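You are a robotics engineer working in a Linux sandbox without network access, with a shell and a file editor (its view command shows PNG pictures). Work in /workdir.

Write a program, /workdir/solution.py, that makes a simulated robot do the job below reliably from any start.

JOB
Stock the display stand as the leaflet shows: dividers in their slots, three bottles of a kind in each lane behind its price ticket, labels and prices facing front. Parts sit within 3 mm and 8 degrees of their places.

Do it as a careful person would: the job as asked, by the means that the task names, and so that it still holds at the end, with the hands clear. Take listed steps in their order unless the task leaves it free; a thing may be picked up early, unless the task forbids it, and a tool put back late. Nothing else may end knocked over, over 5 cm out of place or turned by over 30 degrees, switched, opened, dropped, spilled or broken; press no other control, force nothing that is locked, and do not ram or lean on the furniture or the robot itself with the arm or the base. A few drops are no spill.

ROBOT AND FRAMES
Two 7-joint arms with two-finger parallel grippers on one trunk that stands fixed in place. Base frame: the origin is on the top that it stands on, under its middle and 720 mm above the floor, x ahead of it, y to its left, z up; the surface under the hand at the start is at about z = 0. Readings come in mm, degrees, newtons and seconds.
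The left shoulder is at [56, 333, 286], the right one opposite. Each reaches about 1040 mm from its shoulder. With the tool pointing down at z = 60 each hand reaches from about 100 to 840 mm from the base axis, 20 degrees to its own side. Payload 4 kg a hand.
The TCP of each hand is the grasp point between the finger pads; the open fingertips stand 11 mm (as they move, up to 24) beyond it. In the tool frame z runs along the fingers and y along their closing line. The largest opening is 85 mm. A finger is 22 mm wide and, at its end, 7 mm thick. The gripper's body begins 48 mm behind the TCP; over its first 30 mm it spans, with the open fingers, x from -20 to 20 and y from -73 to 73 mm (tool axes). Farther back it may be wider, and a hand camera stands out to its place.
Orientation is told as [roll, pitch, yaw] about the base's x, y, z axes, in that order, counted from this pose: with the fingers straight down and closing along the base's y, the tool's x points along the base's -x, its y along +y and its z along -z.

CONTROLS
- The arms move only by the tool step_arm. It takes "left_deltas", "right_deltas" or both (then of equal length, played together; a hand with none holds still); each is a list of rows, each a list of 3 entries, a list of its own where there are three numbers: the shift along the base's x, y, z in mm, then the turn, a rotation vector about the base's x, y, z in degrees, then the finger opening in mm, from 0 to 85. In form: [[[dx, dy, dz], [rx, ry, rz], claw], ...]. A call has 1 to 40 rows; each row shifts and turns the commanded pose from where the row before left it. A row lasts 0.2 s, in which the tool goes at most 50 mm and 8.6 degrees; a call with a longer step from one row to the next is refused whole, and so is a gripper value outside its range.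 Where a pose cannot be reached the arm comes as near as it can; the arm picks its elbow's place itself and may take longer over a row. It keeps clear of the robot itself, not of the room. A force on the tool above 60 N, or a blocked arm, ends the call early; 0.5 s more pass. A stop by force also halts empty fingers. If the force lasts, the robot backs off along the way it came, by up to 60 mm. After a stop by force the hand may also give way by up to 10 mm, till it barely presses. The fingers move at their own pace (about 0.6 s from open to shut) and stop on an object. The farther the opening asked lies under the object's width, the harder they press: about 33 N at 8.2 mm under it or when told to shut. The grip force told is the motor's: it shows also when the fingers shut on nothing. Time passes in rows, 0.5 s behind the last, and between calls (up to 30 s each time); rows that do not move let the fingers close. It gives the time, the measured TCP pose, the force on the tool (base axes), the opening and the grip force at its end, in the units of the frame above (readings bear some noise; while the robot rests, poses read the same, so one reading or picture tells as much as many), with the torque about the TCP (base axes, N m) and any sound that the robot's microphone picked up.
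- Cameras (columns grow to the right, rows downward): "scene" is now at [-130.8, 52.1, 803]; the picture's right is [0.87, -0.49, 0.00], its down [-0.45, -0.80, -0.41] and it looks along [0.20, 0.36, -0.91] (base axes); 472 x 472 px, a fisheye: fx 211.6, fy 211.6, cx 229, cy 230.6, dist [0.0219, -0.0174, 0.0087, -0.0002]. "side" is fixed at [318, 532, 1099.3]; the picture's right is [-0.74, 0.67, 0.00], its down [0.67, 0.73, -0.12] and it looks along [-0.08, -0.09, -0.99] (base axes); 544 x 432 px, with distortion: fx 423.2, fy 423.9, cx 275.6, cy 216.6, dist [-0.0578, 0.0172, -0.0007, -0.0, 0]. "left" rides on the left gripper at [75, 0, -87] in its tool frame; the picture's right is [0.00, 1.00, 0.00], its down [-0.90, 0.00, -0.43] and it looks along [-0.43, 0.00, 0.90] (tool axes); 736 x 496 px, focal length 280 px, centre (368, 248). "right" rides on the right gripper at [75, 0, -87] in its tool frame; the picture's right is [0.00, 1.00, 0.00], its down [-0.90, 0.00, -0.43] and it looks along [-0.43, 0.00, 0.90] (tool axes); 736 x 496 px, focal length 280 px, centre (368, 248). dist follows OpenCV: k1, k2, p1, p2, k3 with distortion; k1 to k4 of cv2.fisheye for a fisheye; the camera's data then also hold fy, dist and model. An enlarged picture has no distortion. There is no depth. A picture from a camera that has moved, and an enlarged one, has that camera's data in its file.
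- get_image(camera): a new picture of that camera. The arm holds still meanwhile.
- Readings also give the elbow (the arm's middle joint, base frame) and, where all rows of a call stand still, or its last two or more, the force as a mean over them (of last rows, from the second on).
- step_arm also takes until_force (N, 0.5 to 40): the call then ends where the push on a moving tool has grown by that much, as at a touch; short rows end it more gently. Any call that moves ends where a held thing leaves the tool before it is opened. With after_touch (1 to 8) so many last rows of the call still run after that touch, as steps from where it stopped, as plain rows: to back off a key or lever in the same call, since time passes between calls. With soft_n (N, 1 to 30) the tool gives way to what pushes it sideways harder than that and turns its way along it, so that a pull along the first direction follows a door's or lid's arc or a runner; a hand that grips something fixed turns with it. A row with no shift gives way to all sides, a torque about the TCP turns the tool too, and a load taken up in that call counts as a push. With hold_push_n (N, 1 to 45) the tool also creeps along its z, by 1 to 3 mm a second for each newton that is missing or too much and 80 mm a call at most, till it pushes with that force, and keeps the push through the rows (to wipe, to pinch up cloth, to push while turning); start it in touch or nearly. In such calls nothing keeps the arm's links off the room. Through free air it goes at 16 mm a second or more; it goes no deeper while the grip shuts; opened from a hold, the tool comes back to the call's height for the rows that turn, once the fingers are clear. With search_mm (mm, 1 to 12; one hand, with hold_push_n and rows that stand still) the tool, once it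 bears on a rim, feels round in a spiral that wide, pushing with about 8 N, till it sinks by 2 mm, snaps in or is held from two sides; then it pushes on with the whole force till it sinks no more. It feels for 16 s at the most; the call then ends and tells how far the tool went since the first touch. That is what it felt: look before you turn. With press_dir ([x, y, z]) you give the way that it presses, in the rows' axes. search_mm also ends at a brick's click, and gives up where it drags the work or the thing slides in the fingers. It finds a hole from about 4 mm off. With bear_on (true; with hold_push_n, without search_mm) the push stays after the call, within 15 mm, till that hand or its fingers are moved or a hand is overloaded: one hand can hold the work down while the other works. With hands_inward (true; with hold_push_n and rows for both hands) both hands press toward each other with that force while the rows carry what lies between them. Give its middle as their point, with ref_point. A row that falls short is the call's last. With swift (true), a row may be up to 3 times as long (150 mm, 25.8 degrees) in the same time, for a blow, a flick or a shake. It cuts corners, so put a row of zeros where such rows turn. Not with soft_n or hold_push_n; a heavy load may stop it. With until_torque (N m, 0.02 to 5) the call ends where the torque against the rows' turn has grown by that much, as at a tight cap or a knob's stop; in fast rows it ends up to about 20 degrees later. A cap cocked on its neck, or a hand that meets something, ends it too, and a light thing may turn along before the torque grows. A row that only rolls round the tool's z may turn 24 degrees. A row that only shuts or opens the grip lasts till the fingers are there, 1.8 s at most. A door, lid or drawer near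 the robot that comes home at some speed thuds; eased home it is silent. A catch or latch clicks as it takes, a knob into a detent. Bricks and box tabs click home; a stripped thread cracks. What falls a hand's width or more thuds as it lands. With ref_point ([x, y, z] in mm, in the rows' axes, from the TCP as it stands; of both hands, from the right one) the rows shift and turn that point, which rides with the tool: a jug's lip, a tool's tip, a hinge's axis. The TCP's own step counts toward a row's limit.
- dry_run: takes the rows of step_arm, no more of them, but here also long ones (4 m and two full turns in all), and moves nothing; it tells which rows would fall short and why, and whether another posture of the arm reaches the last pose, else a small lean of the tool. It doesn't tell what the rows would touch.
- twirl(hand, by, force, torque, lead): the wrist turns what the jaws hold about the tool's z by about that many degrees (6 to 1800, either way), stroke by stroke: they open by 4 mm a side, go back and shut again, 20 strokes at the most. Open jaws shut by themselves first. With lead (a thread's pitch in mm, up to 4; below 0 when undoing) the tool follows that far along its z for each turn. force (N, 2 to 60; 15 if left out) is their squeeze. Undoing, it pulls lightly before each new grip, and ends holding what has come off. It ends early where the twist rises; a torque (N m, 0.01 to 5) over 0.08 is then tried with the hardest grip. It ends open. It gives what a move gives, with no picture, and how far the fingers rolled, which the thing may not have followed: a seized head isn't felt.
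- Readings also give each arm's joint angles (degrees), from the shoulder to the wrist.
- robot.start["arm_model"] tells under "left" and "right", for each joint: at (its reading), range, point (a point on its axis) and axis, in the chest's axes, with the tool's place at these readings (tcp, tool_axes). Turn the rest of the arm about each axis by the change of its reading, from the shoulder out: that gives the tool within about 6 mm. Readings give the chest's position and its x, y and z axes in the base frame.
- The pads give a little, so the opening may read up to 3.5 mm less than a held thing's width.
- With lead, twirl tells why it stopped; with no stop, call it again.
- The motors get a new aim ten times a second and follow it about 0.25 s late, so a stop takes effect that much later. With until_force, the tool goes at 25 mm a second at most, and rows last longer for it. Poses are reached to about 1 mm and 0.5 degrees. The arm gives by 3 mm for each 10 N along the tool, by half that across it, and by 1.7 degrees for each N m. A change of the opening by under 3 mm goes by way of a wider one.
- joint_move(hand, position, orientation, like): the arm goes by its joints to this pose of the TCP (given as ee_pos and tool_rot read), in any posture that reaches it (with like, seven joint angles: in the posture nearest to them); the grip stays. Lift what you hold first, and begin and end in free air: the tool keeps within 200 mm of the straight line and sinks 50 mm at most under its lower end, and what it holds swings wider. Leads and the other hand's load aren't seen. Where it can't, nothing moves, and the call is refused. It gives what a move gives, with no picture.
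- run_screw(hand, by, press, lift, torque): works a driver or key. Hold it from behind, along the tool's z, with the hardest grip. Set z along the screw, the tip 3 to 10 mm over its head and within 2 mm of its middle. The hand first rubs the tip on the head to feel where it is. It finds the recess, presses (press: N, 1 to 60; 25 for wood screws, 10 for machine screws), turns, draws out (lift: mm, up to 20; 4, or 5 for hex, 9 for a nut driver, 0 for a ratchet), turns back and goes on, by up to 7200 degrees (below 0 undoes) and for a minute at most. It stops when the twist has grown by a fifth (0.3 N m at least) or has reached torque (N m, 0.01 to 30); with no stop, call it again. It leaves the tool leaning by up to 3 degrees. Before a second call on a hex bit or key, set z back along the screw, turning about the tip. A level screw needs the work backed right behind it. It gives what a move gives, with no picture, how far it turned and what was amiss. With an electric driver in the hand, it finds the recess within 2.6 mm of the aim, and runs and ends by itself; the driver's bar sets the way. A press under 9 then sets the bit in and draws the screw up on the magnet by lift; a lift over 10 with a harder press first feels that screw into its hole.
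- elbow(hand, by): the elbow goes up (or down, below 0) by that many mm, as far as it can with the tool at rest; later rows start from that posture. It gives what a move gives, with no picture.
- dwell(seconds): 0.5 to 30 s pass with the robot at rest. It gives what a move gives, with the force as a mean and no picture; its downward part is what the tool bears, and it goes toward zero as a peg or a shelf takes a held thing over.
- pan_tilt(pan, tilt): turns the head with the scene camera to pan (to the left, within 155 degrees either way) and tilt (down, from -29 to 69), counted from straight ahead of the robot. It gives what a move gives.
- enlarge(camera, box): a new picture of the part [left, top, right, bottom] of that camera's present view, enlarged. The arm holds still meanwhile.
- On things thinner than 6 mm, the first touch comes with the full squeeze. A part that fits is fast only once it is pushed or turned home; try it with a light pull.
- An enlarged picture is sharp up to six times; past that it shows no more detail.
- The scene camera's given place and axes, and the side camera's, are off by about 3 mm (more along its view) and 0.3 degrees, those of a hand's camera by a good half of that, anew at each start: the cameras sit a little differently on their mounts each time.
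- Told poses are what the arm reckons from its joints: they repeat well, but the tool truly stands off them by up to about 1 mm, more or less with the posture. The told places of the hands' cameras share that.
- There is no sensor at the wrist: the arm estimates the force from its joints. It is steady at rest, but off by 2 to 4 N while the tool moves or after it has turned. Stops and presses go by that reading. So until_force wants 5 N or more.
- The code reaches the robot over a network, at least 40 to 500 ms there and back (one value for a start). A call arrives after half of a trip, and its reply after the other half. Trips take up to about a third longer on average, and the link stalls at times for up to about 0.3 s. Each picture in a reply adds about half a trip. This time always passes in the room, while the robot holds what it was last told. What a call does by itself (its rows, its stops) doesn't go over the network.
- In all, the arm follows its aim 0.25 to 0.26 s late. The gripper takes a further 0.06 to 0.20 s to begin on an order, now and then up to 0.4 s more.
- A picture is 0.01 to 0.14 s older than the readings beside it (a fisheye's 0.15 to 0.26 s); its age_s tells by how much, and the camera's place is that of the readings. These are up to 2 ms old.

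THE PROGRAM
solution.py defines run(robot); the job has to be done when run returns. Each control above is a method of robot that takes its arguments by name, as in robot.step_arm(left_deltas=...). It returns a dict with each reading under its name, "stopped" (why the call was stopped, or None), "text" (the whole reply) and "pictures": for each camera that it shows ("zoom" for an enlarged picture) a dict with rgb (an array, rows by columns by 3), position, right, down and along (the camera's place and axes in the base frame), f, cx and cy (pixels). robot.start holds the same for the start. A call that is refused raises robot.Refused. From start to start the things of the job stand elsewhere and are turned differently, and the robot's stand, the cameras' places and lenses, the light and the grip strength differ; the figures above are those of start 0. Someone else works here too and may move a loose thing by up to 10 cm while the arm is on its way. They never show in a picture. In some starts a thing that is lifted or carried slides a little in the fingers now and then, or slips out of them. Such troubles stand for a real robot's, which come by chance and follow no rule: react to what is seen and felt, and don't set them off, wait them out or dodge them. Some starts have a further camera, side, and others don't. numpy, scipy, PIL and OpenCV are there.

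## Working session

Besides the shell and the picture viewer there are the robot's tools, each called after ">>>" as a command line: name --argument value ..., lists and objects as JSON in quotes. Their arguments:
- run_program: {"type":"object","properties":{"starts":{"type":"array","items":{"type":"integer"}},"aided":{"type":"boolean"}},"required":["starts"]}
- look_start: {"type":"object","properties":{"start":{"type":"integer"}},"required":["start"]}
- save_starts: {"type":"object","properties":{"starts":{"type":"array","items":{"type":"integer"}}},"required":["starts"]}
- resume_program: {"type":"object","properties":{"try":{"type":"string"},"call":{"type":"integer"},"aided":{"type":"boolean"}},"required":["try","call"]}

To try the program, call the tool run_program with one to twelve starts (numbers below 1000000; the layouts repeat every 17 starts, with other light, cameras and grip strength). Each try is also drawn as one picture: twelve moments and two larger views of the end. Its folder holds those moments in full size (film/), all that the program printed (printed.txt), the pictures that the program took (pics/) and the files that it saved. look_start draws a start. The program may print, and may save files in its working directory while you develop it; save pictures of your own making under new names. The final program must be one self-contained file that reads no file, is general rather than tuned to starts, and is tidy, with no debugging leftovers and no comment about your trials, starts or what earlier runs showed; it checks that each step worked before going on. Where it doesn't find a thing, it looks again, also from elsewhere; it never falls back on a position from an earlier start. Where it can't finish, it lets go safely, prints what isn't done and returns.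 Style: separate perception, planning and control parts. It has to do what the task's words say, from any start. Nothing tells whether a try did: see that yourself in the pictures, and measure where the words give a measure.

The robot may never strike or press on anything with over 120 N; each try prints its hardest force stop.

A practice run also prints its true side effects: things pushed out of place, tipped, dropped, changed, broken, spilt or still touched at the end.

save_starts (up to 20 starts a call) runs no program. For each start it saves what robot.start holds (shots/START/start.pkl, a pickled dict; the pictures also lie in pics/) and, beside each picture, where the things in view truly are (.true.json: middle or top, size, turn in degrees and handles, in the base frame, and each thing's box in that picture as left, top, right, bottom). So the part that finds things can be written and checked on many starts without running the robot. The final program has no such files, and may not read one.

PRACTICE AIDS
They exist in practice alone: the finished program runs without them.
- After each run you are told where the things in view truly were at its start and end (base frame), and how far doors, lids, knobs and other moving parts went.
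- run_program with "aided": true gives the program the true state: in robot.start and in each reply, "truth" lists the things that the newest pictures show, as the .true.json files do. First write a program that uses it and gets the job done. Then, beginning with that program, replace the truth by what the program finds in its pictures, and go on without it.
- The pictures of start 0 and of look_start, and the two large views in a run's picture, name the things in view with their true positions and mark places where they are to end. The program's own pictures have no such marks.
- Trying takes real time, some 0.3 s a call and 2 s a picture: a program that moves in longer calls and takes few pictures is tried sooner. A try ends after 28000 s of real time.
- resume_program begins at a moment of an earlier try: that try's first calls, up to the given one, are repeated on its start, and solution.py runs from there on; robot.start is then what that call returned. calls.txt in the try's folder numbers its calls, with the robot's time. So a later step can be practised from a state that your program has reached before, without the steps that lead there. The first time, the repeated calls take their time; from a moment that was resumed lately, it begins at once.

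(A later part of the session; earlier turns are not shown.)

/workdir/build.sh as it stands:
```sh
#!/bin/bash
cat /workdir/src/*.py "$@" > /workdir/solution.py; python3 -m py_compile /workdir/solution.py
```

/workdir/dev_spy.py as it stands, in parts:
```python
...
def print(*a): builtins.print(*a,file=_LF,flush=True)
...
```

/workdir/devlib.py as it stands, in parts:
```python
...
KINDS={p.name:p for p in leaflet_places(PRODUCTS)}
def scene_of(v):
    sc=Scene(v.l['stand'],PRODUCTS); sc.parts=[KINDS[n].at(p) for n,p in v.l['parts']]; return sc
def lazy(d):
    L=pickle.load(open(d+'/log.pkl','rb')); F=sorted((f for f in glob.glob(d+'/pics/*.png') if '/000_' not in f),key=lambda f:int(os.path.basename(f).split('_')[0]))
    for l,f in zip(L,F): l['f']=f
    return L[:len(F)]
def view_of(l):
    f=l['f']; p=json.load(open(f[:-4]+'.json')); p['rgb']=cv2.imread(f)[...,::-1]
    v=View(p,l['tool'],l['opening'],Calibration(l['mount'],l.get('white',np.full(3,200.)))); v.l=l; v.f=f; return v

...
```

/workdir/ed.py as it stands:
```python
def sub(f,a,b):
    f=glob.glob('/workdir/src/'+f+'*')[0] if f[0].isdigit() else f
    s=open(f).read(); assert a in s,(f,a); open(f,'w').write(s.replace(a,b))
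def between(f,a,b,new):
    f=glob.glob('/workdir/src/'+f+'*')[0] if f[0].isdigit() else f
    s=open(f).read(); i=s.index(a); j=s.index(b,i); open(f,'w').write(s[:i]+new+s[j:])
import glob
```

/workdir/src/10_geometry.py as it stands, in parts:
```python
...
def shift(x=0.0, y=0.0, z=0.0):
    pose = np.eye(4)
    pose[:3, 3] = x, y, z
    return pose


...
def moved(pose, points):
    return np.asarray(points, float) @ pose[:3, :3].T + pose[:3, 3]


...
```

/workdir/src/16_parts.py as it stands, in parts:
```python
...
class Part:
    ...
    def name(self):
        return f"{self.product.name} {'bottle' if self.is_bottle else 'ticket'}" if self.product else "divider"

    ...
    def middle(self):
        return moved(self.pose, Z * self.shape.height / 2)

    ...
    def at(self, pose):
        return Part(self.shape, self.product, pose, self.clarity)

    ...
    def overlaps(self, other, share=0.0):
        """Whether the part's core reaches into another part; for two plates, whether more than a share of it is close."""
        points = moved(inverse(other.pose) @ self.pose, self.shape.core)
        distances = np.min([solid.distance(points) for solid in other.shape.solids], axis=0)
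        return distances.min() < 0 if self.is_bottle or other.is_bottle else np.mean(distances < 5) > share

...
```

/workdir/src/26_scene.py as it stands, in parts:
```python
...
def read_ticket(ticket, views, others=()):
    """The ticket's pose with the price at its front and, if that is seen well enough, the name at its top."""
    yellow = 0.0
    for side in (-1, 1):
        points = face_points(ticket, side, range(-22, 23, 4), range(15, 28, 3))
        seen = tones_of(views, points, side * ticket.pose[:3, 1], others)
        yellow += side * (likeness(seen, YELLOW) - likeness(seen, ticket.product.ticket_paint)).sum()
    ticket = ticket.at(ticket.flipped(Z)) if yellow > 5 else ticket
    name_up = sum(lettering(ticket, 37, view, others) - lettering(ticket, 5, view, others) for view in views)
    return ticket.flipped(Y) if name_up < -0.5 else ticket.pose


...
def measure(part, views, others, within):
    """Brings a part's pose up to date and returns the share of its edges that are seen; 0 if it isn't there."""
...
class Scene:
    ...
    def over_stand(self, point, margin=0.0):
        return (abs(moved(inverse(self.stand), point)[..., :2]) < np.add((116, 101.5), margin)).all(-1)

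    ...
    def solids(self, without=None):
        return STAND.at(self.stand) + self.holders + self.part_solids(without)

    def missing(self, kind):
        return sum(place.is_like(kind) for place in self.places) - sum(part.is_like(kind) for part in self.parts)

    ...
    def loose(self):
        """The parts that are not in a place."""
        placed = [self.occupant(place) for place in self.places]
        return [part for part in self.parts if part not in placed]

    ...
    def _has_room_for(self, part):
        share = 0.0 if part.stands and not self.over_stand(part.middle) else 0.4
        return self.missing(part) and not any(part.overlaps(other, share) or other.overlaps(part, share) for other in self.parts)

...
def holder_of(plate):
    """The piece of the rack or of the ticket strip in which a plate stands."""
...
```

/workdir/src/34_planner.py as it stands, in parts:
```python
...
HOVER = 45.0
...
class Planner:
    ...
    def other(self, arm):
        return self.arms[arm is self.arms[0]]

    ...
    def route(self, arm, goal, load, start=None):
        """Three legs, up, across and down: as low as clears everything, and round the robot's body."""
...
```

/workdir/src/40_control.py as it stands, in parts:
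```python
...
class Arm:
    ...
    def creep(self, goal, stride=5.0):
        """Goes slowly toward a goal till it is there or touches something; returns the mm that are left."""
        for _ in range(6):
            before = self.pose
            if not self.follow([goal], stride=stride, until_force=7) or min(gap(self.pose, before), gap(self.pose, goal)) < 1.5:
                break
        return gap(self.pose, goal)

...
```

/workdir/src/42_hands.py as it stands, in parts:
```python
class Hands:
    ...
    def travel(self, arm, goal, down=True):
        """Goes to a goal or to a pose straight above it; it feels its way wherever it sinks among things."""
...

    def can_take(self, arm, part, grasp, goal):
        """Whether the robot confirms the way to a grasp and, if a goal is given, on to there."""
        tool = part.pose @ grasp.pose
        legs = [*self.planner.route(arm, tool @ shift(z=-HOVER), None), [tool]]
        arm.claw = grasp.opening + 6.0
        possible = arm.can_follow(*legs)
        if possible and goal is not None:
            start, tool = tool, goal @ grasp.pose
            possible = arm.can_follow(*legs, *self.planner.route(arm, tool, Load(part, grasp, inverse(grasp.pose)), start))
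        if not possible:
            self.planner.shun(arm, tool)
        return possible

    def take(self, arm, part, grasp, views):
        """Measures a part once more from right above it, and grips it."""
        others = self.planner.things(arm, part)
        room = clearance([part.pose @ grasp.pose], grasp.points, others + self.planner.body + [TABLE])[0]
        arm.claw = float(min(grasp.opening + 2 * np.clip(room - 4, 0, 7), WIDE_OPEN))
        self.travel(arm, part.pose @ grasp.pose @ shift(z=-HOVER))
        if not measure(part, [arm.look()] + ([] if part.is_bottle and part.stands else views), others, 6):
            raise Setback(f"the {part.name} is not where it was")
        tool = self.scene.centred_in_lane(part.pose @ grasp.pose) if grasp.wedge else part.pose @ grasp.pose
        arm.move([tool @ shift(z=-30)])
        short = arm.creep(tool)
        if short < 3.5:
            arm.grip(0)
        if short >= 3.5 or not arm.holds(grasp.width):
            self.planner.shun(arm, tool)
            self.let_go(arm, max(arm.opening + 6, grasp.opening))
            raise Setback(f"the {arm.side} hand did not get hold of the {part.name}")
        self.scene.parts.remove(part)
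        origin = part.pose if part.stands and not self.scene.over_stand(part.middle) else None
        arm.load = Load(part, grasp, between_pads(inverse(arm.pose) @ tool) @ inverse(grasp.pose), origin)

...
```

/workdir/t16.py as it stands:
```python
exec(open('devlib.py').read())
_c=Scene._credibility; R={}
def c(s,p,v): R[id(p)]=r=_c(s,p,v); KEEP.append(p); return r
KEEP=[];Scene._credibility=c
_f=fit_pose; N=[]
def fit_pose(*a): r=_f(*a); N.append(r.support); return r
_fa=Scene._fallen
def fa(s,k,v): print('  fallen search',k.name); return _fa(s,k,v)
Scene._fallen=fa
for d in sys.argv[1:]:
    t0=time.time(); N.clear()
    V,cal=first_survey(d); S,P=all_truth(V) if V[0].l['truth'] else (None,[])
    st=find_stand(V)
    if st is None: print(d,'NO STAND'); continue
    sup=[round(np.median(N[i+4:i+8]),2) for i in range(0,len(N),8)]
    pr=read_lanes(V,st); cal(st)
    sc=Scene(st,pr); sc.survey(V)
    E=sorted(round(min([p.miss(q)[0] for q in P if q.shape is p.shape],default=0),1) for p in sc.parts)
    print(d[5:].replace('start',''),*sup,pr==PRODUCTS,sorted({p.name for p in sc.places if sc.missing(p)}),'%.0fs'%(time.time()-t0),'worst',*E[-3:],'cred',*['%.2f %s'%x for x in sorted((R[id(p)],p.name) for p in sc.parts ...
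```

```bash
cd /workdir && cat > /tmp/e.py <<'E'
exec(open('ed.py').read())
sub('42','''        self.travel(arm, part.pose @ grasp.pose @ shift(z=-HOVER))
        if not measure''','''        self.travel(arm, self._approach(arm, part.pose @ grasp.pose))
        if self.planner.other(arm).load:
            arm.creep(part.pose @ grasp.pose @ shift(z=-HOVER))
        if not measure''')
sub('42','''    def can_take(self, arm, part, grasp, goal):''','''    def _approach(self, arm, tool):
        """Where a hand begins to move straight in on a grasp; farther out if the other hand offers the part."""
        return tool @ shift(z=-HOVER * (2 if self.planner.other(arm).load else 1))

    def can_take(self, arm, part, grasp, goal):''')
sub('42','''self.planner.route(arm, tool @ shift(z=-HOVER), None), [tool]]''','''self.planner.route(arm, self._approach(arm, tool), None), [tool]]''')
sub('26','name_up < -0.5','name_up < -0.7')
E
python3 /tmp/e.py; cat devlib.py; cat t38.py
```

```text
import glob,pickle,json,sys,os,time
for _f in sorted(glob.glob('/workdir/src/*.py')): exec(compile(open(_f).read(),_f,'exec'))
def draw(view,items,sc=1,gain=1.0,col=(0,0,255),hand=False):
    im=np.clip(view.rgb[...,::-1]*gain,0,255).astype(np.uint8)
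    im=cv2.resize(im,None,fx=sc,fy=sc,interpolation=cv2.INTER_CUBIC)
    pts=[]
    for shape,pose in items:
        e=shape.edges(moved(inverse(pose),view.eye)); p=moved(pose,e[:,:3]); pts.append(p[view.shows(p)])
    if hand: pts+=[s.edge_points(1)[0] for s in view.hand]
    for p in pts:
        for u in (view.project(p)+.5)*sc-.5:
            if abs(u).max()<5000: cv2.circle(im,tuple(np.round(u*16).astype(int).tolist()),10,col,-1,cv2.LINE_AA,4)
    return im
def sheet(ims,cols,name='v/a.png',sc=1):
    h=max(i.shape[0] for i in ims);w=max(i.shape[1] for i in ims)
    W=np.zeros((h*((len(ims)+cols-1)//cols),w*cols,3),np.uint8)
    for j,i in enumerate(ims): W[(j//cols)*h:(j//cols)*h+i.shape[0],(j%cols)*w:(j%cols)*w+i.shape[1]]=i
    if sc!=1: W=cv2.resize(W,None,fx=sc,fy=sc,interpolation=cv2.INTER_AREA)
    cv2.imwrite('/workdir/'+name,W)
np.set_printoptions(suppress=True,linewidth=200,precision=2)
exec(open('/workdir/dev_spy.py').read().split('def true_parts')[1].split('LOG=[]')[0].join(['def true_parts','']))
def load(d,tags=None):
    L=pickle.load(open(d+'/log.pkl','rb')); F=sorted((f for f in glob.glob(d+'/pics/*.png') if '/000_' not in f),key=lambda f:int(os.path.basename(f).split('_')[0])); out=[]
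    assert len(L)==len(F),(len(L),len(F))
    for l,f in zip(L,F):
        if tags and l['tag'] not in tags: continue
        p=json.load(open(f[:-4]+'.json')); p['rgb']=cv2.imread(f)[...,::-1]
        v=View(p,l['tool'],l['opening'],Calibration(l['mount'],l.get('white',np.full(3,200.)))); v.l=l; v.f=f; out.append(v)
    return out
def all_truth(V):
    P=[];S=None
    for v in V:
        s,ps=true_parts(v.l['truth']); S=s if s is not None else S
        P+=[p for p in ps if not any(gap(p.pose,q.pose)<10 for q in P)]
    for p,pr in zip(sorted([p for p in P if p.shape is TICKET],key=lambda p:p.pose[1,3]),(IRON,FISH_OIL,LUTEIN)): p.product=pr
    return S,P

def survey_views(d):
    V=load(d,['survey']); L=pickle.load(open(d+'/log.pkl','rb'))
    for side in('left','right'):
        vs=[v for v in V if v.l['side']==side]; w=guess_white(vs)
        ms=[l['mount'] for l in L if l['side']==side]
        for v in vs: v.calibrate(Calibration(ms[-1],w))
    return V
KINDS={p.name:p for p in leaflet_places(PRODUCTS)}
def scene_of(v):
    sc=Scene(v.l['stand'],PRODUCTS); sc.parts=[KINDS[n].at(p) for n,p in v.l['parts']]; return sc
def lazy(d):
    L=pickle.load(open(d+'/log.pkl','rb')); F=sorted((f for f in glob.glob(d+'/pics/*.png') if '/000_' not in f),key=lambda f:int(os.path.basename(f).split('_')[0]))
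    for l,f in zip(L,F): l['f']=f
    return L[:len(F)]
def view_of(l):
    f=l['f']; p=json.load(open(f[:-4]+'.json')); p['rgb']=cv2.imread(f)[...,::-1]
    v=View(p,l['tool'],l['opening'],Calibration(l['mount'],l.get('white',np.full(3,200.)))); v.l=l; v.f=f; return v

def first_survey(d):
    """views of the first survey, uncalibrated, and a function that calibrates them"""
    L=lazy(d); V=[view_of(l) for l in L if l['tag']=='survey' and l['n']<45][:16]
    for s in('left','right'):
        vs=[v for v in V if v.l['side']==s]; w=guess_white(vs)
        for v in vs: v.calibrate(Calibration(np.eye(4),w))
    def cal(S):
        for s in('left','right'):
            vs=[v for v in V if v.l['side']==s]; C=[view_of(l) for l in L if '_calibrate' in l['tag'] and l['side']==s][:3]
            c=Calibration([l['mount'] for l in L if l['side']==s][-1],find_white(C or vs,S))
            for v in vs: v.calibrate(c)
    return V,cal
# replay the re-surveys of runs: t38.py run[:k] ...
exec(open('devlib.py').read())
def resurveys(d):
    L=lazy(d); G=[(k,list(g)) for k,g in itertools.groupby(L,key=lambda l:l['tag'])]; out=[]
    for i,(k,g) in enumerate(G):
        if k=='survey' and g[0]['stand'] is not None and len(g)>=16: out.append((g[:16],G[i+1][1][:6] if i+1<len(G) else []))
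    first=next(l for l in L if l['parts']); H=[s for n,p in first['parts'] if 'bottle' not in n for s in holder_of(KINDS[n].at(p))]
    global FV; FV,cal=first_survey(d); cal(first['stand'])
    return out,H
def replay(g,ins,H):
    V=[view_of(l) for l in g]; sc=scene_of(V[0]); sc.holders=list(H); sc.first_views=FV
    if ins and 'inspect' in ins[0]['tag']: sc.move_stand(ins[0]['stand']); sc.inspect([view_of(l) for l in ins[:3]])
    return V,sc
if sys.argv[0]=='t38.py':
  for a in sys.argv[1:]:
    d,*ks=a.split(':'); out,H=resurveys('runs/'+d.replace('_','_start'))
    for k in map(int,ks) if ks else range(len(out)):
        t=time.time(); V,sc=replay(*out[k],H); sc.survey(V); T={}
        for v in V:
            for x in v.l['truth'] or []: T[x['name'],tuple(np.round(np.array(x['centre'])/20))]=x
        print(d,k,'n',V[0].l['n'],'%.0fs'%(time.time()-t),'missing',[n for n,p in KINDS.items() if sc.missing(p)],'TRUE',[(x['name'][:12],x['centre'],x['tilt']) for x in T.values() if x['tilt']>4])
        for p in sc.loose():
            x=min(T.values(),key=lambda x:np.linalg.norm(x['centre']-p.middle)); e=p.middle-x['centre']
            if p.tilt>1 or 5<np.linalg.norm(e)<30: print('    ',p.name,p.middle.round(),e.round(1),'%.0f/%.0f'%(p.tilt,x['tilt']))
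```

```bash
cd /workdir && cat > t57.py <<'E'
# slide_to_rims on logged examine/take pictures
exec(open('devlib.py').read())
_s=slide_to_rims; S=[]
def slide_to_rims(p,V,o):
    r=_s(p,V,o); S.append(r); return r
for d in sys.argv[1:]:
    L=lazy(d); n=0; out=[]; errs=[]
    try: first=next(l for l in L if l['parts'])
    except StopIteration: continue
    H=[s for nm,p in first['parts'] if 'bottle' not in nm for s in holder_of(KINDS[nm].at(p))]
    for i,l in enumerate(L):
        if l['tag']!='take': continue
        j=i
        while L[j-1]['tag']=='examine': j-=1
        if j==i: continue
        k=int(np.argmin([np.linalg.norm(KINDS[nm].at(p).middle-moved(l['tool'],(0,0,60))) for nm,p in l['parts']]))
        if 'bottle' in l['parts'][k][0]: continue
        V=[view_of(x) for x in L[j:i+1]]; sc=scene_of(V[0]); sc.holders=H; p=sc.parts[k]; S.clear()
        o=sc.solids(p); a=measure(p,V[:1],o,10); b=measure(p,V[::-1],o,6); n+=1
        T=[t for v in V for t in v.l['truth'] or [] if p.name.split()[-1] in t['name']]
        e=min((p.middle-t['centre'] for t in T),key=np.linalg.norm); errs.append(np.linalg.norm(e))
        if any(s.any() for s in S) or not a or not b or np.linalg.norm(e)>3: out.append((l['n'],p.name,[s.round().tolist() for s in S],round(a,2),round(b,2),e.round(1)))
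    print(d[5:],n,'max err %.1f'%max(errs,default=0),*['\n    %s'%(o,) for o in out],flush=True)
E
(python3 t57.py runs/019_* runs/023_* runs/025_* > /tmp/t57.txt 2>&1 &) ; I=1 N=2 timeout 570 python3 t53.py 025_207:0 025_209:2 025_200:0 025_201:0 025_203:0 025_205:0 025_206:0 2>&1 | cut -c1-250; cat /tmp/t57.txt
```

```text
025_207 0 48s missing [] TRUE [('lane divider', [370.0, 145.0, 30.0], 8), ('lane divider', [378.0, 123.0, 29.0], 63)]
   * 0.50 divider [378. 123.  30.] [-0.1  0.   1. ] 60/63
     0.49 divider [378. 123.  32.] [-0.2 -0.1  2.5] 122/63
025_209 2 43s missing [] TRUE [('price ticket', [197.0, 186.0, 43.0], 12)]
   * 0.37 iron ticket [197. 187.  41.] [ 0.   0.9 -1.5] 9/12
   * 0.23 fish oil ticket [ 191. -122.   29.] [ 3.6  0.4 -0.2] 0/4
025_200 0 33s missing [] TRUE [('price ticket', [201.0, 20.0, 1.0], 90)]
   * 0.44 iron ticket [200.  20.   1.] [-0.6 -0.5  0.1] 90/90
     0.44 iron ticket [200.  20.   1.] [-0.6 -0.5  0.1] 90/90
025_201 0 34s missing [] TRUE [('price ticket', [159.0, -73.0, 30.0], 90)]
   * 0.46 iron ticket [158. -73.  28.] [-0.8 -0.3 -1.7] 89/90
     0.46 iron ticket [158. -73.  28.] [-0.8 -0.3 -1.6] 91/90
025_203 0 32s missing [] TRUE [('price ticket', [55.0, -85.0, 21.0], 180)]
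   * 0.52 iron ticket [ 53. -85.  23.] [-1.9 -0.4  2.4] 0/180
     0.50 iron ticket [ 52. -86.  21.] [-3.2 -0.6  0.4] 180/180
025_205 0 31s missing [] TRUE [('price ticket', [226.0, 23.0, 1.0], 90)]
   * 0.43 lutein ticket [227.  23.   1.] [ 0.6 -0.1  0.1] 90/90
     0.23 lutein ticket [237.  30.   1.] [11.1  7.1  0.1] 90/90
025_206 0 32s missing [] TRUE [('price ticket', [143.0, 217.0, 1.0], 90)]
   * 0.46 lutein ticket [142. 217.   1.] [-0.6  0.4  0.1] 90/90
     0.31 lutein ticket [143. 215.  10.] [ 0.5 -2.3  9.1] 89/90
019_start102 7 max err 1.7
019_start106 7 max err 1.6
019_start109 7 max err 2.6
019_start113 7 max err 2.2
019_start116 7 max err 1.2
019_start16 7 max err 2.2
023_start115 7 max err 2.0
023_start15 7 max err 2.4
023_start208 14 max err 23.9 
    (167, 'divider', [[21.0, 0.0, 0.0], [0.0, 0.0, 0.0]], np.float64(0.94), np.float64(0.88), array([ 0. ,  0.7, -0. ])) 
    (219, 'divider', [[-22.0, 0.0, 0.0], [0.0, 0.0, 0.0]], np.float64(0.95), np.float64(0.7), array([-0.5,  0.8, -1.2])) 
    (271, 'divider', [[-24.0, 0.0, 0.0], [0.0, 0.0, 0.0]], np.float64(0.95), np.float64(0.73), array([ 1.1,  1.2, -0.5])) 
    (323, 'divider', [[-22.0, 0.0, 0.0], [0.0, 0.0, 0.0]], np.float64(0.93), np.float64(0.81), array([-0.4,  0.3, -1.8])) 
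    (375, 'divider', [[-19.0, 0.0, 0.0], [0.0, 0.0, 0.0]], np.float64(0.94), np.float64(0.78), array([ 0. ,  0.6, -1.2])) 
    (925, 'divider', [[0.0, 0.0, 0.0], [0.0, 0.0, 0.0]], np.float64(0.81), np.float64(0.8), array([23.5,  2.3, -3.7])) 
    (999, 'divider', [[0.0, 0.0, 0.0], [-23.0, 0.0, 0.0]], np.float64(0.9), np.float64(0.61), array([ 0.1, -0.3,  1.5]))
023_start213 7 max err 3.7 
    (94, 'divider', [[0.0, 0.0, 0.0], [0.0, 0.0, 0.0]], np.float64(0.74), np.float64(0.81), array([-0.9, -2. , -3.1]))
023_start220 7 max err 2.5
023_start222 7 max err 2.9
Traceback (most recent call last):
  File "/workdir/t57.py", line 7, in <module>
    L=lazy(d); n=0; out=[]; errs=[]
  File "<string>", line 49, in lazy
FileNotFoundError: [Errno 2] No such file or directory: 'runs/023_start225/log.pkl'
```

```bash
cd /workdir && (python3 t57.py runs/023_start227 runs/023_start245 runs/023_start258 runs/025_* > /tmp/t57.txt 2>&1 &) ; timeout 570 python3 t38.py 014_10 014_11 014_12 014_14:0:1:2 2>&1 | cut -c1-250; cat /tmp/t57.txt
```

```text
014_10 0 n 377 38s missing [] TRUE [('sealed iron ', [114.0, 45.0, 26.0], 90)]
     iron bottle [114.  45.  26.] [0.1 0.  0. ] 90/90
014_10 1 n 438 30s missing [] TRUE [('sealed iron ', [114.0, 45.0, 26.0], 90), ('sealed iron ', [439.0, -99.0, 26.0], 90)]
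     iron bottle [114.  45.  26.] [ 0.  -0.1  0. ] 90/90
     iron bottle [439. -99.  26.] [0.1 0.5 0. ] 90/90
014_10 2 n 497 44s missing [] TRUE [('sealed iron ', [114.0, 45.0, 26.0], 90), ('sealed iron ', [395.0, 158.0, 26.0], 90), ('sealed iron ', [439.0, -99.0, 26.0], 90)]
     lutein bottle [502. 259.  26.] [107.4 100.7  -0.5] 90/90
     iron bottle [114.  45.  26.] [ 0.  -0.1 -0. ] 90/90
     iron bottle [439. -98.  26.] [-0.4  0.8  0. ] 90/90
     iron bottle [396. 158.  26.] [1.1 0.2 0. ] 90/90
014_10 3 n 716 43s missing [] TRUE [('sealed lutei', [260.0, -172.0, 76.0], 49), ('sealed iron ', [384.0, 171.0, 26.0], 90)]
     lutein bottle [502. 259.  25.] [118.4  87.7  -0.5] 90/90
     lutein bottle [ 259. -171.   77.] [-1.   1.1  1.4] 51/49
     iron bottle [385. 171.  26.] [ 0.9 -0.   0. ] 90/90
014_10 4 n 915 22s missing [] TRUE []
     lutein bottle [502. 259.  26.] [212.3 311.7 -10.5] 90/0
014_10 5 n 999 9s missing [] TRUE []
014_11 0 n 286 29s missing [] TRUE [('sealed iron ', [87.0, 932.0, 26.0], 90)]
     iron bottle [ 85. 935.  26.] [-1.8  2.6  0. ] 90/90
014_11 1 n 346 42s missing [] TRUE [('sealed lutei', [188.0, 609.0, 26.0], 90), ('sealed iron ', [87.0, 932.0, 26.0], 90), ('sealed iron ', [167.0, 525.0, 26.0], 90)]
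     lutein bottle [186. 609.  26.] [-1.9 -0.2 -0.5] 90/90
     iron bottle [ 84. 938.  23.] [-3.2  5.7 -2.9] 85/90
     iron bottle [165. 526.  26.] [-1.9  0.7  0. ] 90/90
014_11 2 n 431 44s missing [] TRUE [('sealed lutei', [188.0, 609.0, 26.0], 90), ('sealed lutei', [398.0, 560.0, 26.0], 90), ('sealed iron ', [87.0, 932.0, 26.0], 90), ('sealed iron ', [167.0, 525.0, 26.0], 90)]
     lutein bottle [397. 561.  25.] [-1.4  0.7 -0.5] 90/90
     iron bottle [ 84. 934.  26.] [-3.1  1.9  0. ] 90/90
     lutein bottle [186. 609.  25.] [-1.7 -0.3 -0.5] 90/90
     iron bottle [165. 526.  26.] [-1.9  0.7 -0. ] 90/90
014_11 3 n 493 43s missing [] TRUE [('sealed lutei', [188.0, 609.0, 26.0], 90), ('sealed lutei', [398.0, 560.0, 26.0], 90), ('sealed iron ', [87.0, 932.0, 26.0], 90), ('sealed iron ', [167.0, 525.0, 26.0], 90)]
     lutein bottle [397. 561.  26.] [-1.4  0.7 -0.5] 90/90
     lutein bottle [186. 609.  26.] [-1.8 -0.3 -0.5] 90/90
     iron bottle [165. 526.  26.] [-2.1  0.6  0. ] 90/90
     iron bottle [ 84. 937.  23.] [-2.7  5.1 -2.9] 86/90
014_11 4 n 570 43s missing [] TRUE [('sealed lutei', [188.0, 609.0, 26.0], 90), ('sealed lutei', [398.0, 560.0, 26.0], 90), ('sealed iron ', [87.0, 932.0, 26.0], 90), ('sealed iron ', [167.0, 525.0, 26.0], 90)]
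     lutein bottle [397. 561.  26.] [-1.4  0.9 -0.5] 90/90
     lutein bottle [186. 609.  26.] [-1.9 -0.2 -0.5] 90/90
     iron bottle [165. 526.  26.] [-2.2  0.8  0. ] 90/90
     iron bottle [ 85. 937.  23.] [-2.2  5.5 -2.6] 85/90
014_12 0 n 396 28s missing [] TRUE [('sealed iron ', [344.0, 512.0, 26.0], 90)]
     iron bottle [344. 510.  26.] [-0.1 -2.3 -0. ] 90/90
014_12 1 n 494 26s missing [] TRUE [('sealed iron ', [344.0, 512.0, 26.0], 90)]
     iron bottle [344. 510.  26.] [ 0.1 -2.4  0. ] 90/90
014_14 0 n 321 27s missing [] TRUE [('sealed iron ', [266.0, 27.0, 40.0], 90)]
     iron bottle [265.  27.  40.] [-0.5 -0.3  0. ] 90/90
014_14 1 n 371 29s missing [] TRUE [('sealed iron ', [266.0, 27.0, 40.0], 90)]
Traceback (most recent call last):
  File "/workdir/t38.py", line 18, in <module>
    t=time.time(); V,sc=replay(*out[k],H); sc.survey(V); T={}
                                ~~~^^^
IndexError: list index out of range
023_start227 7 max err 2.6
023_start245 9 max err 1.8
023_start258 7 max err 2.4
025_start200 9 max err 1.0
025_start201 7 max err 139.6 
    (107, 'divider', [[0.0, 0.0, 0.0], [0.0, 0.0, 0.0]], np.float64(0.78), np.float64(0.89), array([ 3.1, -0.6,  1.7])) 
    (160, 'divider', [[0.0, 0.0, 0.0], [0.0, 0.0, 0.0]], np.float64(0.91), np.float64(0.82), array([ 3. , -0.4, -1.2])) 
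    (306, 'iron ticket', [[0.0, 0.0, -25.0], [0.0, 0.0, -26.0]], 0.0, 0.0, array([139.6,   3.7,   0. ])) 
    (366, 'iron ticket', [[0.0, 0.0, -22.0]], 0.0, 0.0, array([138.5,   3.8,   0. ]))
025_start202 2 max err 1.7
025_start203 6 max err 1.9
025_start205 7 max err 2.6
025_start206 7 max err 2.2
025_start207 5 max err 8.9 
    (185, 'divider', [[0.0, 0.0, 0.0], [0.0, 0.0, 0.0]], np.float64(0.69), np.float64(0.71), array([ 1.5,  2.7, -0.2])) 
    (248, 'divider', [[0.0, 0.0, 0.0], [0.0, 0.0, 0.0]], np.float64(0.63), np.float64(0.69), array([ 8. ,  3.8, -0.4]))
025_start209 6 max err 2.7
```

```bash
cd /workdir && cat > /tmp/q.py <<'E'
import sys; sys.argv=['x','014_14:1']
exec(open('t53.py').read())
for p in sc.parts: print(p.name,p.middle.round(),round(p.tilt), p in sc.loose())
for x in T.values(): print(x['name'],x['centre'],x['tilt'])
E
N=6 python3 /tmp/q.py
```

```text
014_14 1 29s missing [] TRUE [('sealed iron ', [266.0, 27.0, 40.0], 90)]
     0.55 iron bottle [266.  28.  40.] [0.4 0.5 0. ] 90/90
     0.55 iron bottle [266.  28.  40.] [0.4 0.5 0. ] 90/90
     0.54 iron bottle [266.  28.  40.] [ 0.3  0.5 -0. ] 90/90
     0.40 iron bottle [298.  31.  40.] [  7.5 -26.7   4. ] 90/2
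     0.40 iron bottle [299.  31.  40.] [  7.8 -26.6   4. ] 90/2
     0.40 iron bottle [299.  31.  40.] [  8.1 -26.5   4. ] 90/2
   * 0.13 iron bottle [ 547. -255.   57.] [ 233.4 -110.2   20.7] 0/0
divider [291.  57.  36.] 0 False
divider [298. -11.  36.] 0 False
divider [305. -78.  36.] 0 False
divider [ 313. -146.   36.] 0 False
iron ticket [195.  12.  35.] 0 False
lutein ticket [203. -55.  35.] 0 False
fish oil ticket [ 210. -123.   35.] 0 False
lutein bottle [322. 224.  51.] 0 True
fish oil bottle [323. 140.  47.] 0 True
fish oil bottle [205. 310.  48.] 0 True
fish oil bottle [411. 232.  47.] 0 True
lutein bottle [519. 305.  51.] 0 True
lutein bottle [225. 149.  50.] 0 True
iron bottle [319. 314.  57.] 0 True
iron bottle [136. 187.  57.] 0 True
iron bottle [ 547. -255.   57.] 0 True
display stand [298.0, -44.0, 37.0] 0
lane divider [299.0, -9.0, 36.0] 0
lane divider [291.0, 58.0, 36.0] 2
lane divider [306.0, -77.0, 36.0] 0
lane divider [314.0, -145.0, 36.0] 0
price ticket [195.0, 13.0, 35.0] 0
price ticket [203.0, -55.0, 35.0] 0
price ticket [210.0, -121.0, 35.0] 0
sealed lutein bottle [225.0, 149.0, 51.0] 0
sealed iron bottle [135.0, 188.0, 57.0] 0
sealed fish oil bottle [205.0, 310.0, 47.0] 0
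sealed fish oil bottle [323.0, 140.0, 47.0] 0
sealed lutein bottle [322.0, 224.0, 51.0] 0
sealed iron bottle [319.0, 313.0, 57.0] 0
sealed iron bottle [266.0, 27.0, 40.0] 90
sealed fish oil bottle [411.0, 231.0, 47.0] 0
```

```bash
cd /workdir && cat src/16_parts.py && cat >> /tmp/q.py <<'E'
r,p,m=max(R,key=lambda x:x[0])
print('----',r,p.name,p.middle,p.stands,sc.over_stand(p.middle))
for o in sc.parts: print(o.name,p.overlaps(o,0.4),o.overlaps(p,0.4))
print([(round(r,2),p.name,p.middle.round()) for r,p,m in sorted(R,key=lambda x:-x[0])[:8]])
E
N=1 python3 /tmp/q.py | sed -n '/----/,$p'
```

```text
# The stand's frame: x to the right and y to the back as a customer sees it, z up from the table.
# A part's frame has its origin under its middle, and the stand's axes once it is in its place.
STAND_FLOOR = 14.0
STAND_MIDDLE = 3.5
SLOTS = (-102.0, -34.0, 34.0, 102.0)
LANES = (-68.0, 0.0, 68.0)
CHANNEL = -95.95
HOLDER_FLOOR = 8.0


def stand_shape():
    def between(centres, half_gap, top):
        xs = [-116] + [x + side * half_gap for x in centres for side in (-1, 1)] + [116]
        return [bevelled(a, b, STAND_FLOOR, top, (1.5, 1.5), a > -116, b < 116) for a, b in zip(xs[::2], xs[1::2])]

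    across = (-116, 116)
    solids = [block(across, (-101.5, 101.5), (0, STAND_FLOOR)), block(across, (98.7, 101.5), (STAND_FLOOR, 74)),
              along_x(bevelled(-101.5, -97.5, STAND_FLOOR, 23.2, (1.5, 1.5), at_start=False), across),
              along_x(bevelled(-94.4, -91.7, STAND_FLOOR, 23.2, (1.25, 1.5), at_stop=False), across)]
    solids += [along_y(outline, ys) for outline in between(SLOTS, 2.4, 32.2) for ys in ((-91.7, -82.8), (89.4, 98.7))]
    solids += [along_y(outline, (-97.5, -94.4)) for outline in between(LANES, 30.75, 23.2)]
    return Shape(solids, spacing=2.0, lowest_edge=0.5)


STAND = stand_shape()


DIVIDER = PlateShape(189.0, 4.0, 44.0, 0.6)
TICKET = PlateShape(60.0, 2.2, 42.0, 0.3)


# A paint is a list of the colours that a surface shows in light and in shade, as shares of white.
WHITE = tuple((light * (1 - cool), light, light * (1 + cool)) for light in (1.0, 1.25) for cool in (-0.04, 0, 0.05))
PALE = tuple((light * (1 - cool), light, light * (1 + cool)) for light in (0.6, 0.8, 1.1) for cool in (0, 0.06))
ORANGE = ((0.85, 0.53, 0.28), (0.98, 0.74, 0.58), (0.5, 0.35, 0.17))
SLATE = ((0.12, 0.13, 0.13), (0.2, 0.22, 0.24), (0.33, 0.37, 0.43))
YELLOW = ((0.5, 0.5, 0.12), (1.0, 0.98, 0.25))
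RED = ((0.3, 0.17, 0.12), (0.58, 0.3, 0.23))
PURPLE = ((0.23, 0.16, 0.26), (0.45, 0.3, 0.58))
TEAL = ((0.17, 0.26, 0.25), (0.17, 0.35, 0.36), (0.2, 0.55, 0.58))
WOOD = ((0.63, 0.5, 0.37), (0.42, 0.32, 0.23))
SILVER = ((0.4, 0.45, 0.44), (0.8, 0.82, 0.82))
FLOOR_LIGHTNESS = 0.9


@dataclass(eq=False)
class Product:
    """A kind of bottle. The print on its label is a list of patches: from and to in degrees round
    the bottle from its front, from and to in height, and how much lighter than the label's ground."""
    name: str
    bottle: BottleShape
    pitch: float
    ticket_paint: tuple
    cap_paint: tuple
    label_paint: tuple
    print: list


IRON = Product("iron", BottleShape(26.0, (3.2, 77.0), 83, 23.0, (90, 113.0)), 53.7, RED, WHITE, RED, [
    (-27.5, 27.5, 49.5, 71.8, 1), (-16, 16, 54, 64, 0.7), (-27, 27, 37.3, 44.5, 0.55), (-45, 45, 26, 33.3, 0.5),
    (-27.5, 27.5, 18, 22, 0.25), (-32, 32, 6.8, 11.7, 0.45), (-63.5, -56, 0, 80, 0.4), (56, 63.5, 0, 80, 0.4),
    (-176, -69, 18, 46.5, 0.08), (84, 176, 7, 46.5, 0.08), (-177, -117.5, 6.5, 16.5, 1), (-174, -121, 9.5, 13.7, 0.7),
    (133.5, 178.5, 6.5, 27.5, 1), (137, 175, 11, 25.8, 0.65)])
LUTEIN = Product("lutein", BottleShape(25.5, (5.6, 68.1), 74, 20.6, (84, 101.0)), 52.7, PURPLE, ORANGE, SILVER, [
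    (-29, 30, 53.3, 63, -0.75), (-42, 42, 43.3, 49.5, -0.35), (-39, 40, 36.4, 38.7, -0.8), (-32, 33, 33.2, 35.2, -0.8),
    (-25, 26, 30, 31.7, -0.8), (-18, 19, 26.8, 28.3, -0.8), (-11, 12, 23.7, 25, -0.8), (-24, 24, 16, 19.8, -0.2),
    (-27, 28, 8.8, 13, -0.45), (-176, -138, 30.5, 58.5, -0.13), (-133, -74, 31, 58.5, -0.15), (85, 127, 21, 58.5, -0.13),
    (134, 176, 42, 58.5, -0.13), (-177, -118, 20.5, 28.5, 0.2), (-174, -120, 22.7, 26.6, -0.35),
    (133.5, 178.5, 20.5, 40.3, 0.25), (137, 175, 25, 38.7, -0.45)])
FISH_OIL = Product("fish oil", BottleShape(27.3, (9.1, 58.7), 66, 19.7, (80, 94.0)), 56.6, TEAL, WHITE, TEAL, [
    (-39, 39, 47, 53, 0.45), (-40, 40, 35.5, 42, 0.5), (-25, 28, 20.3, 24, 0.25),
    *[(middle - 8.5, middle + 8.5, 26.7, 31.3, 0.7) for middle in (-41, -20.5, 0, 20.5, 41)],
    (-176, -72, 22, 53.5, -0.06), (85, 176, 16, 53.5, -0.06), (-25, 26, 12, 16, -0.1),
    (-176.5, -118, 14, 20.5, 1), (-174, -120, 15.3, 19.3, 0.65), (133.5, 178.5, 14, 34.7, 1), (137, 175, 18.6, 33, 0.45)])
PRODUCTS = (IRON, LUTEIN, FISH_OIL)


@dataclass(eq=False)
class Part:
    """A divider, ticket or bottle, or the place of one. clarity tells how well a bottle's label was read."""
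    shape: Shape
    product: Product
    pose: np.ndarray
    clarity: float = 0.0

    @property
    def is_bottle(self):
        return isinstance(self.shape, BottleShape)

    @property
    def name(self):
        return f"{self.product.name} {'bottle' if self.is_bottle else 'ticket'}" if self.product else "divider"

    @property
    def middle(self):
        return moved(self.pose, Z * self.shape.height / 2)

    @property
    def solids(self):
        return self.shape.at(self.pose)

    @property
    def tilt(self):
        return angle_between(self.pose[:3, 2], Z)

    @property
    def stands(self):
        return self.tilt < 2.5

    @property
    def twins(self):
        """The upright poses in which the part looks the same."""
        return [self.pose, self.pose @ turn(Z * 180)] if self.shape is DIVIDER else [self.pose]

    def at(self, pose):
        return Part(self.shape, self.product, pose, self.clarity)

    def flipped(self, axis):
        """The part's pose after half a turn about one of its axes through its middle."""
        return self.pose @ shift(z=self.shape.height / 2) @ turn(axis * 180) @ shift(z=-self.shape.height / 2)

    def is_like(self, other):
        return self.shape is other.shape and self.product is other.product

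    def overlaps(self, other, share=0.0):
        """Whether the part's core reaches into another part; for two plates, whether more than a share of it is close."""
        points = moved(inverse(other.pose) @ self.pose, self.shape.core)
        distances = np.min([solid.distance(points) for solid in other.shape.solids], axis=0)
        return distances.min() < 0 if self.is_bottle or other.is_bottle else np.mean(distances < 5) > share

    def miss(self, place):
        """How many mm and degrees the part is off a place."""
        angle = min(np.linalg.norm(turn_between(self.pose, pose)) for pose in place.twins)
        return np.linalg.norm(self.middle - place.middle), angle


def lying(shape, up=Y):
    """The pose of a part that lies on the table over the origin, with the side toward one of its directions up."""
    if isinstance(shape, BottleShape):
        return shift(z=shape.radius) @ turn(X * 90) @ upright(0, 0, -shape.height / 2, 90 - heading(up))
    return shift(z=shape.thickness / 2) @ turn(X * np.copysign(90, up[1])) @ shift(z=-shape.height / 2)


def leaflet_places(products):
    """The parts' places in the stand's frame, in the leaflet's order, for the lanes' products."""
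    lanes = list(zip(LANES, products))
    return ([Part(DIVIDER, None, upright(x, STAND_MIDDLE, STAND_FLOOR, 90)) for x in SLOTS]
            + [Part(TICKET, product, shift(x, CHANNEL, STAND_FLOOR)) for x, product in lanes]
            + [Part(product.bottle, product, shift(x, STAND_MIDDLE + row * product.pitch, STAND_FLOOR))
               for row in (1, 0, -1) for x, product in lanes])


---- 0.5515634236999405 iron bottle [266.39  27.52  40.  ] False True
divider False True
divider False False
divider False False
divider False False
iron ticket False False
lutein ticket False False
fish oil ticket False False
lutein bottle False False
fish oil bottle False False
fish oil bottle False False
fish oil bottle False False
lutein bottle False False
lutein bottle False False
iron bottle False False
iron bottle False False
iron bottle False False
[(np.float64(0.55), 'iron bottle', array([266.,  28.,  40.])), (np.float64(0.55), 'iron bottle', array([266.,  28.,  40.])), (np.float64(0.54), 'iron bottle', array([266.,  28.,  40.])), (np.float64(0.4), 'iron bottle', array([298.,  31.,  40.])), (np.float64(0.4), 'iron bottle', array([299.,  31.,  40.])), (np.float64(0.4), 'iron bottle', array([299.,  31.,  40.])), (np.float64(0.13), 'iron bottle', array([ 547., -255.,   57.])), (np.float64(0.12), 'iron bottle', array([ 548., -272.,   56.]))]
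```

```bash
cd /workdir && cat > /tmp/e.py <<'E'
exec(open('ed.py').read())
sub('16','''    def overlaps(self, other, share=0.0):
        """Whether the part's core reaches into another part; for two plates, whether more than a share of it is close."""''','''    def overlaps(self, other, may_touch=False):
        """Whether the part's core reaches into another part or, of two plates, comes close to it."""''')
sub('16','''        return distances.min() < 0 if self.is_bottle or other.is_bottle else np.mean(distances < 5) > share
''','''        if self.is_bottle or other.is_bottle:
            return distances.min() < (-4 if may_touch else 0)
        return np.mean(distances < 5) > (0.4 if may_touch else 0)
''')
sub('26','''        share = 0.0 if part.stands and not self.over_stand(part.middle) else 0.4
        return self.missing(part) and not any(part.overlaps(other, share) or other.overlaps(part, share) for other in self.parts)''','''        may_touch = not part.stands or self.over_stand(part.middle)
        return self.missing(part) and not any(part.overlaps(other, may_touch) or other.overlaps(part, may_touch)
                                              for other in self.parts)''')
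E
python3 /tmp/e.py; (timeout 500 python3 t38.py 014_14:1 014_10:3 > /tmp/a.txt 2>&1 &); timeout 560 python3 t16.py runs/023_start{115,15,208,213,220,222,227,245,258} runs/025_start20{0,1,3} 2>&1 | cut -c1-220; cat /tmp/a.txt
```

```text
023_115 0.9 0.75 True [] 42s worst 1.8 1.9 138.1 cred 0.38 divider 0.38 divider [] wall 710 spots 1595
023_15 0.89 0.73 True [] 40s worst 2.3 2.3 239.0 cred 0.42 lutein bottle 0.43 fish oil ticket [] wall 710 spots 1641
023_208 0.89 0.72 True [] 38s worst 1.5 1.8 191.1 cred 0.40 iron ticket 0.40 iron bottle [] wall 730 spots 1505
023_213 0.86 0.71 True [] 25s worst 3.3 3.4 148.1 cred 0.41 iron bottle 0.43 lutein ticket [] wall 665 spots 1491
023_220 0.89 0.66 True [] 22s worst 3.5 3.7 107.0 cred 0.32 iron ticket 0.38 fish oil ticket [] wall 665 spots 1368
023_222 0.9 0.63 True [] 26s worst 2.1 2.2 117.8 cred 0.37 divider 0.39 divider [] wall 710 spots 1515
  fallen search fish oil bottle
023_227 0.91 0.79 True [] 44s worst 2.0 2.1 169.4 cred 0.38 iron bottle 0.41 divider [] wall 665 spots 1427
023_245 0.92 0.74 True [] 24s worst 2.9 3.8 158.8 cred 0.33 iron bottle 0.39 divider [] wall 725 spots 1964
023_258 0.92 0.74 True [] 24s worst 1.1 1.5 85.4 cred 0.40 iron ticket 0.41 lutein ticket [] wall 725 spots 1681
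025_200 0.9 0.79 True [] 24s worst 1.6 1.7 138.8 cred 0.42 divider 0.45 divider [] wall 710 spots 1695
025_201 0.9 0.78 True [] 24s worst 1.9 2.1 212.9 cred 0.37 lutein ticket 0.46 iron ticket [] wall 725 spots 1624
025_203 0.89 0.72 True [] 26s worst 2.6 2.7 109.7 cred 0.34 fish oil ticket 0.36 lutein ticket [] wall 665 spots 1475
014_14 1 n 371 45s missing [] TRUE [('sealed iron ', [266.0, 27.0, 40.0], 90)]
     iron bottle [266.  28.  40.] [0.4 0.5 0. ] 90/90
014_10 3 n 716 69s missing [] TRUE [('sealed lutei', [260.0, -172.0, 76.0], 49), ('sealed iron ', [384.0, 171.0, 26.0], 90)]
     lutein bottle [502. 259.  25.] [118.4  87.7  -0.5] 90/90
     lutein bottle [ 259. -172.   76.] [-1.1  0.3 -0.1] 50/49
     iron bottle [385. 171.  26.] [ 0.9 -0.   0. ] 90/90
```

```bash
cd /workdir && ./build.sh dev_spy.py && python3 -c "import ast;ast.parse(open('solution.py').read())" && df -h /workdir | tail -1
```

```text
/dev/vda        252G  7.1G   75G   9% /
```

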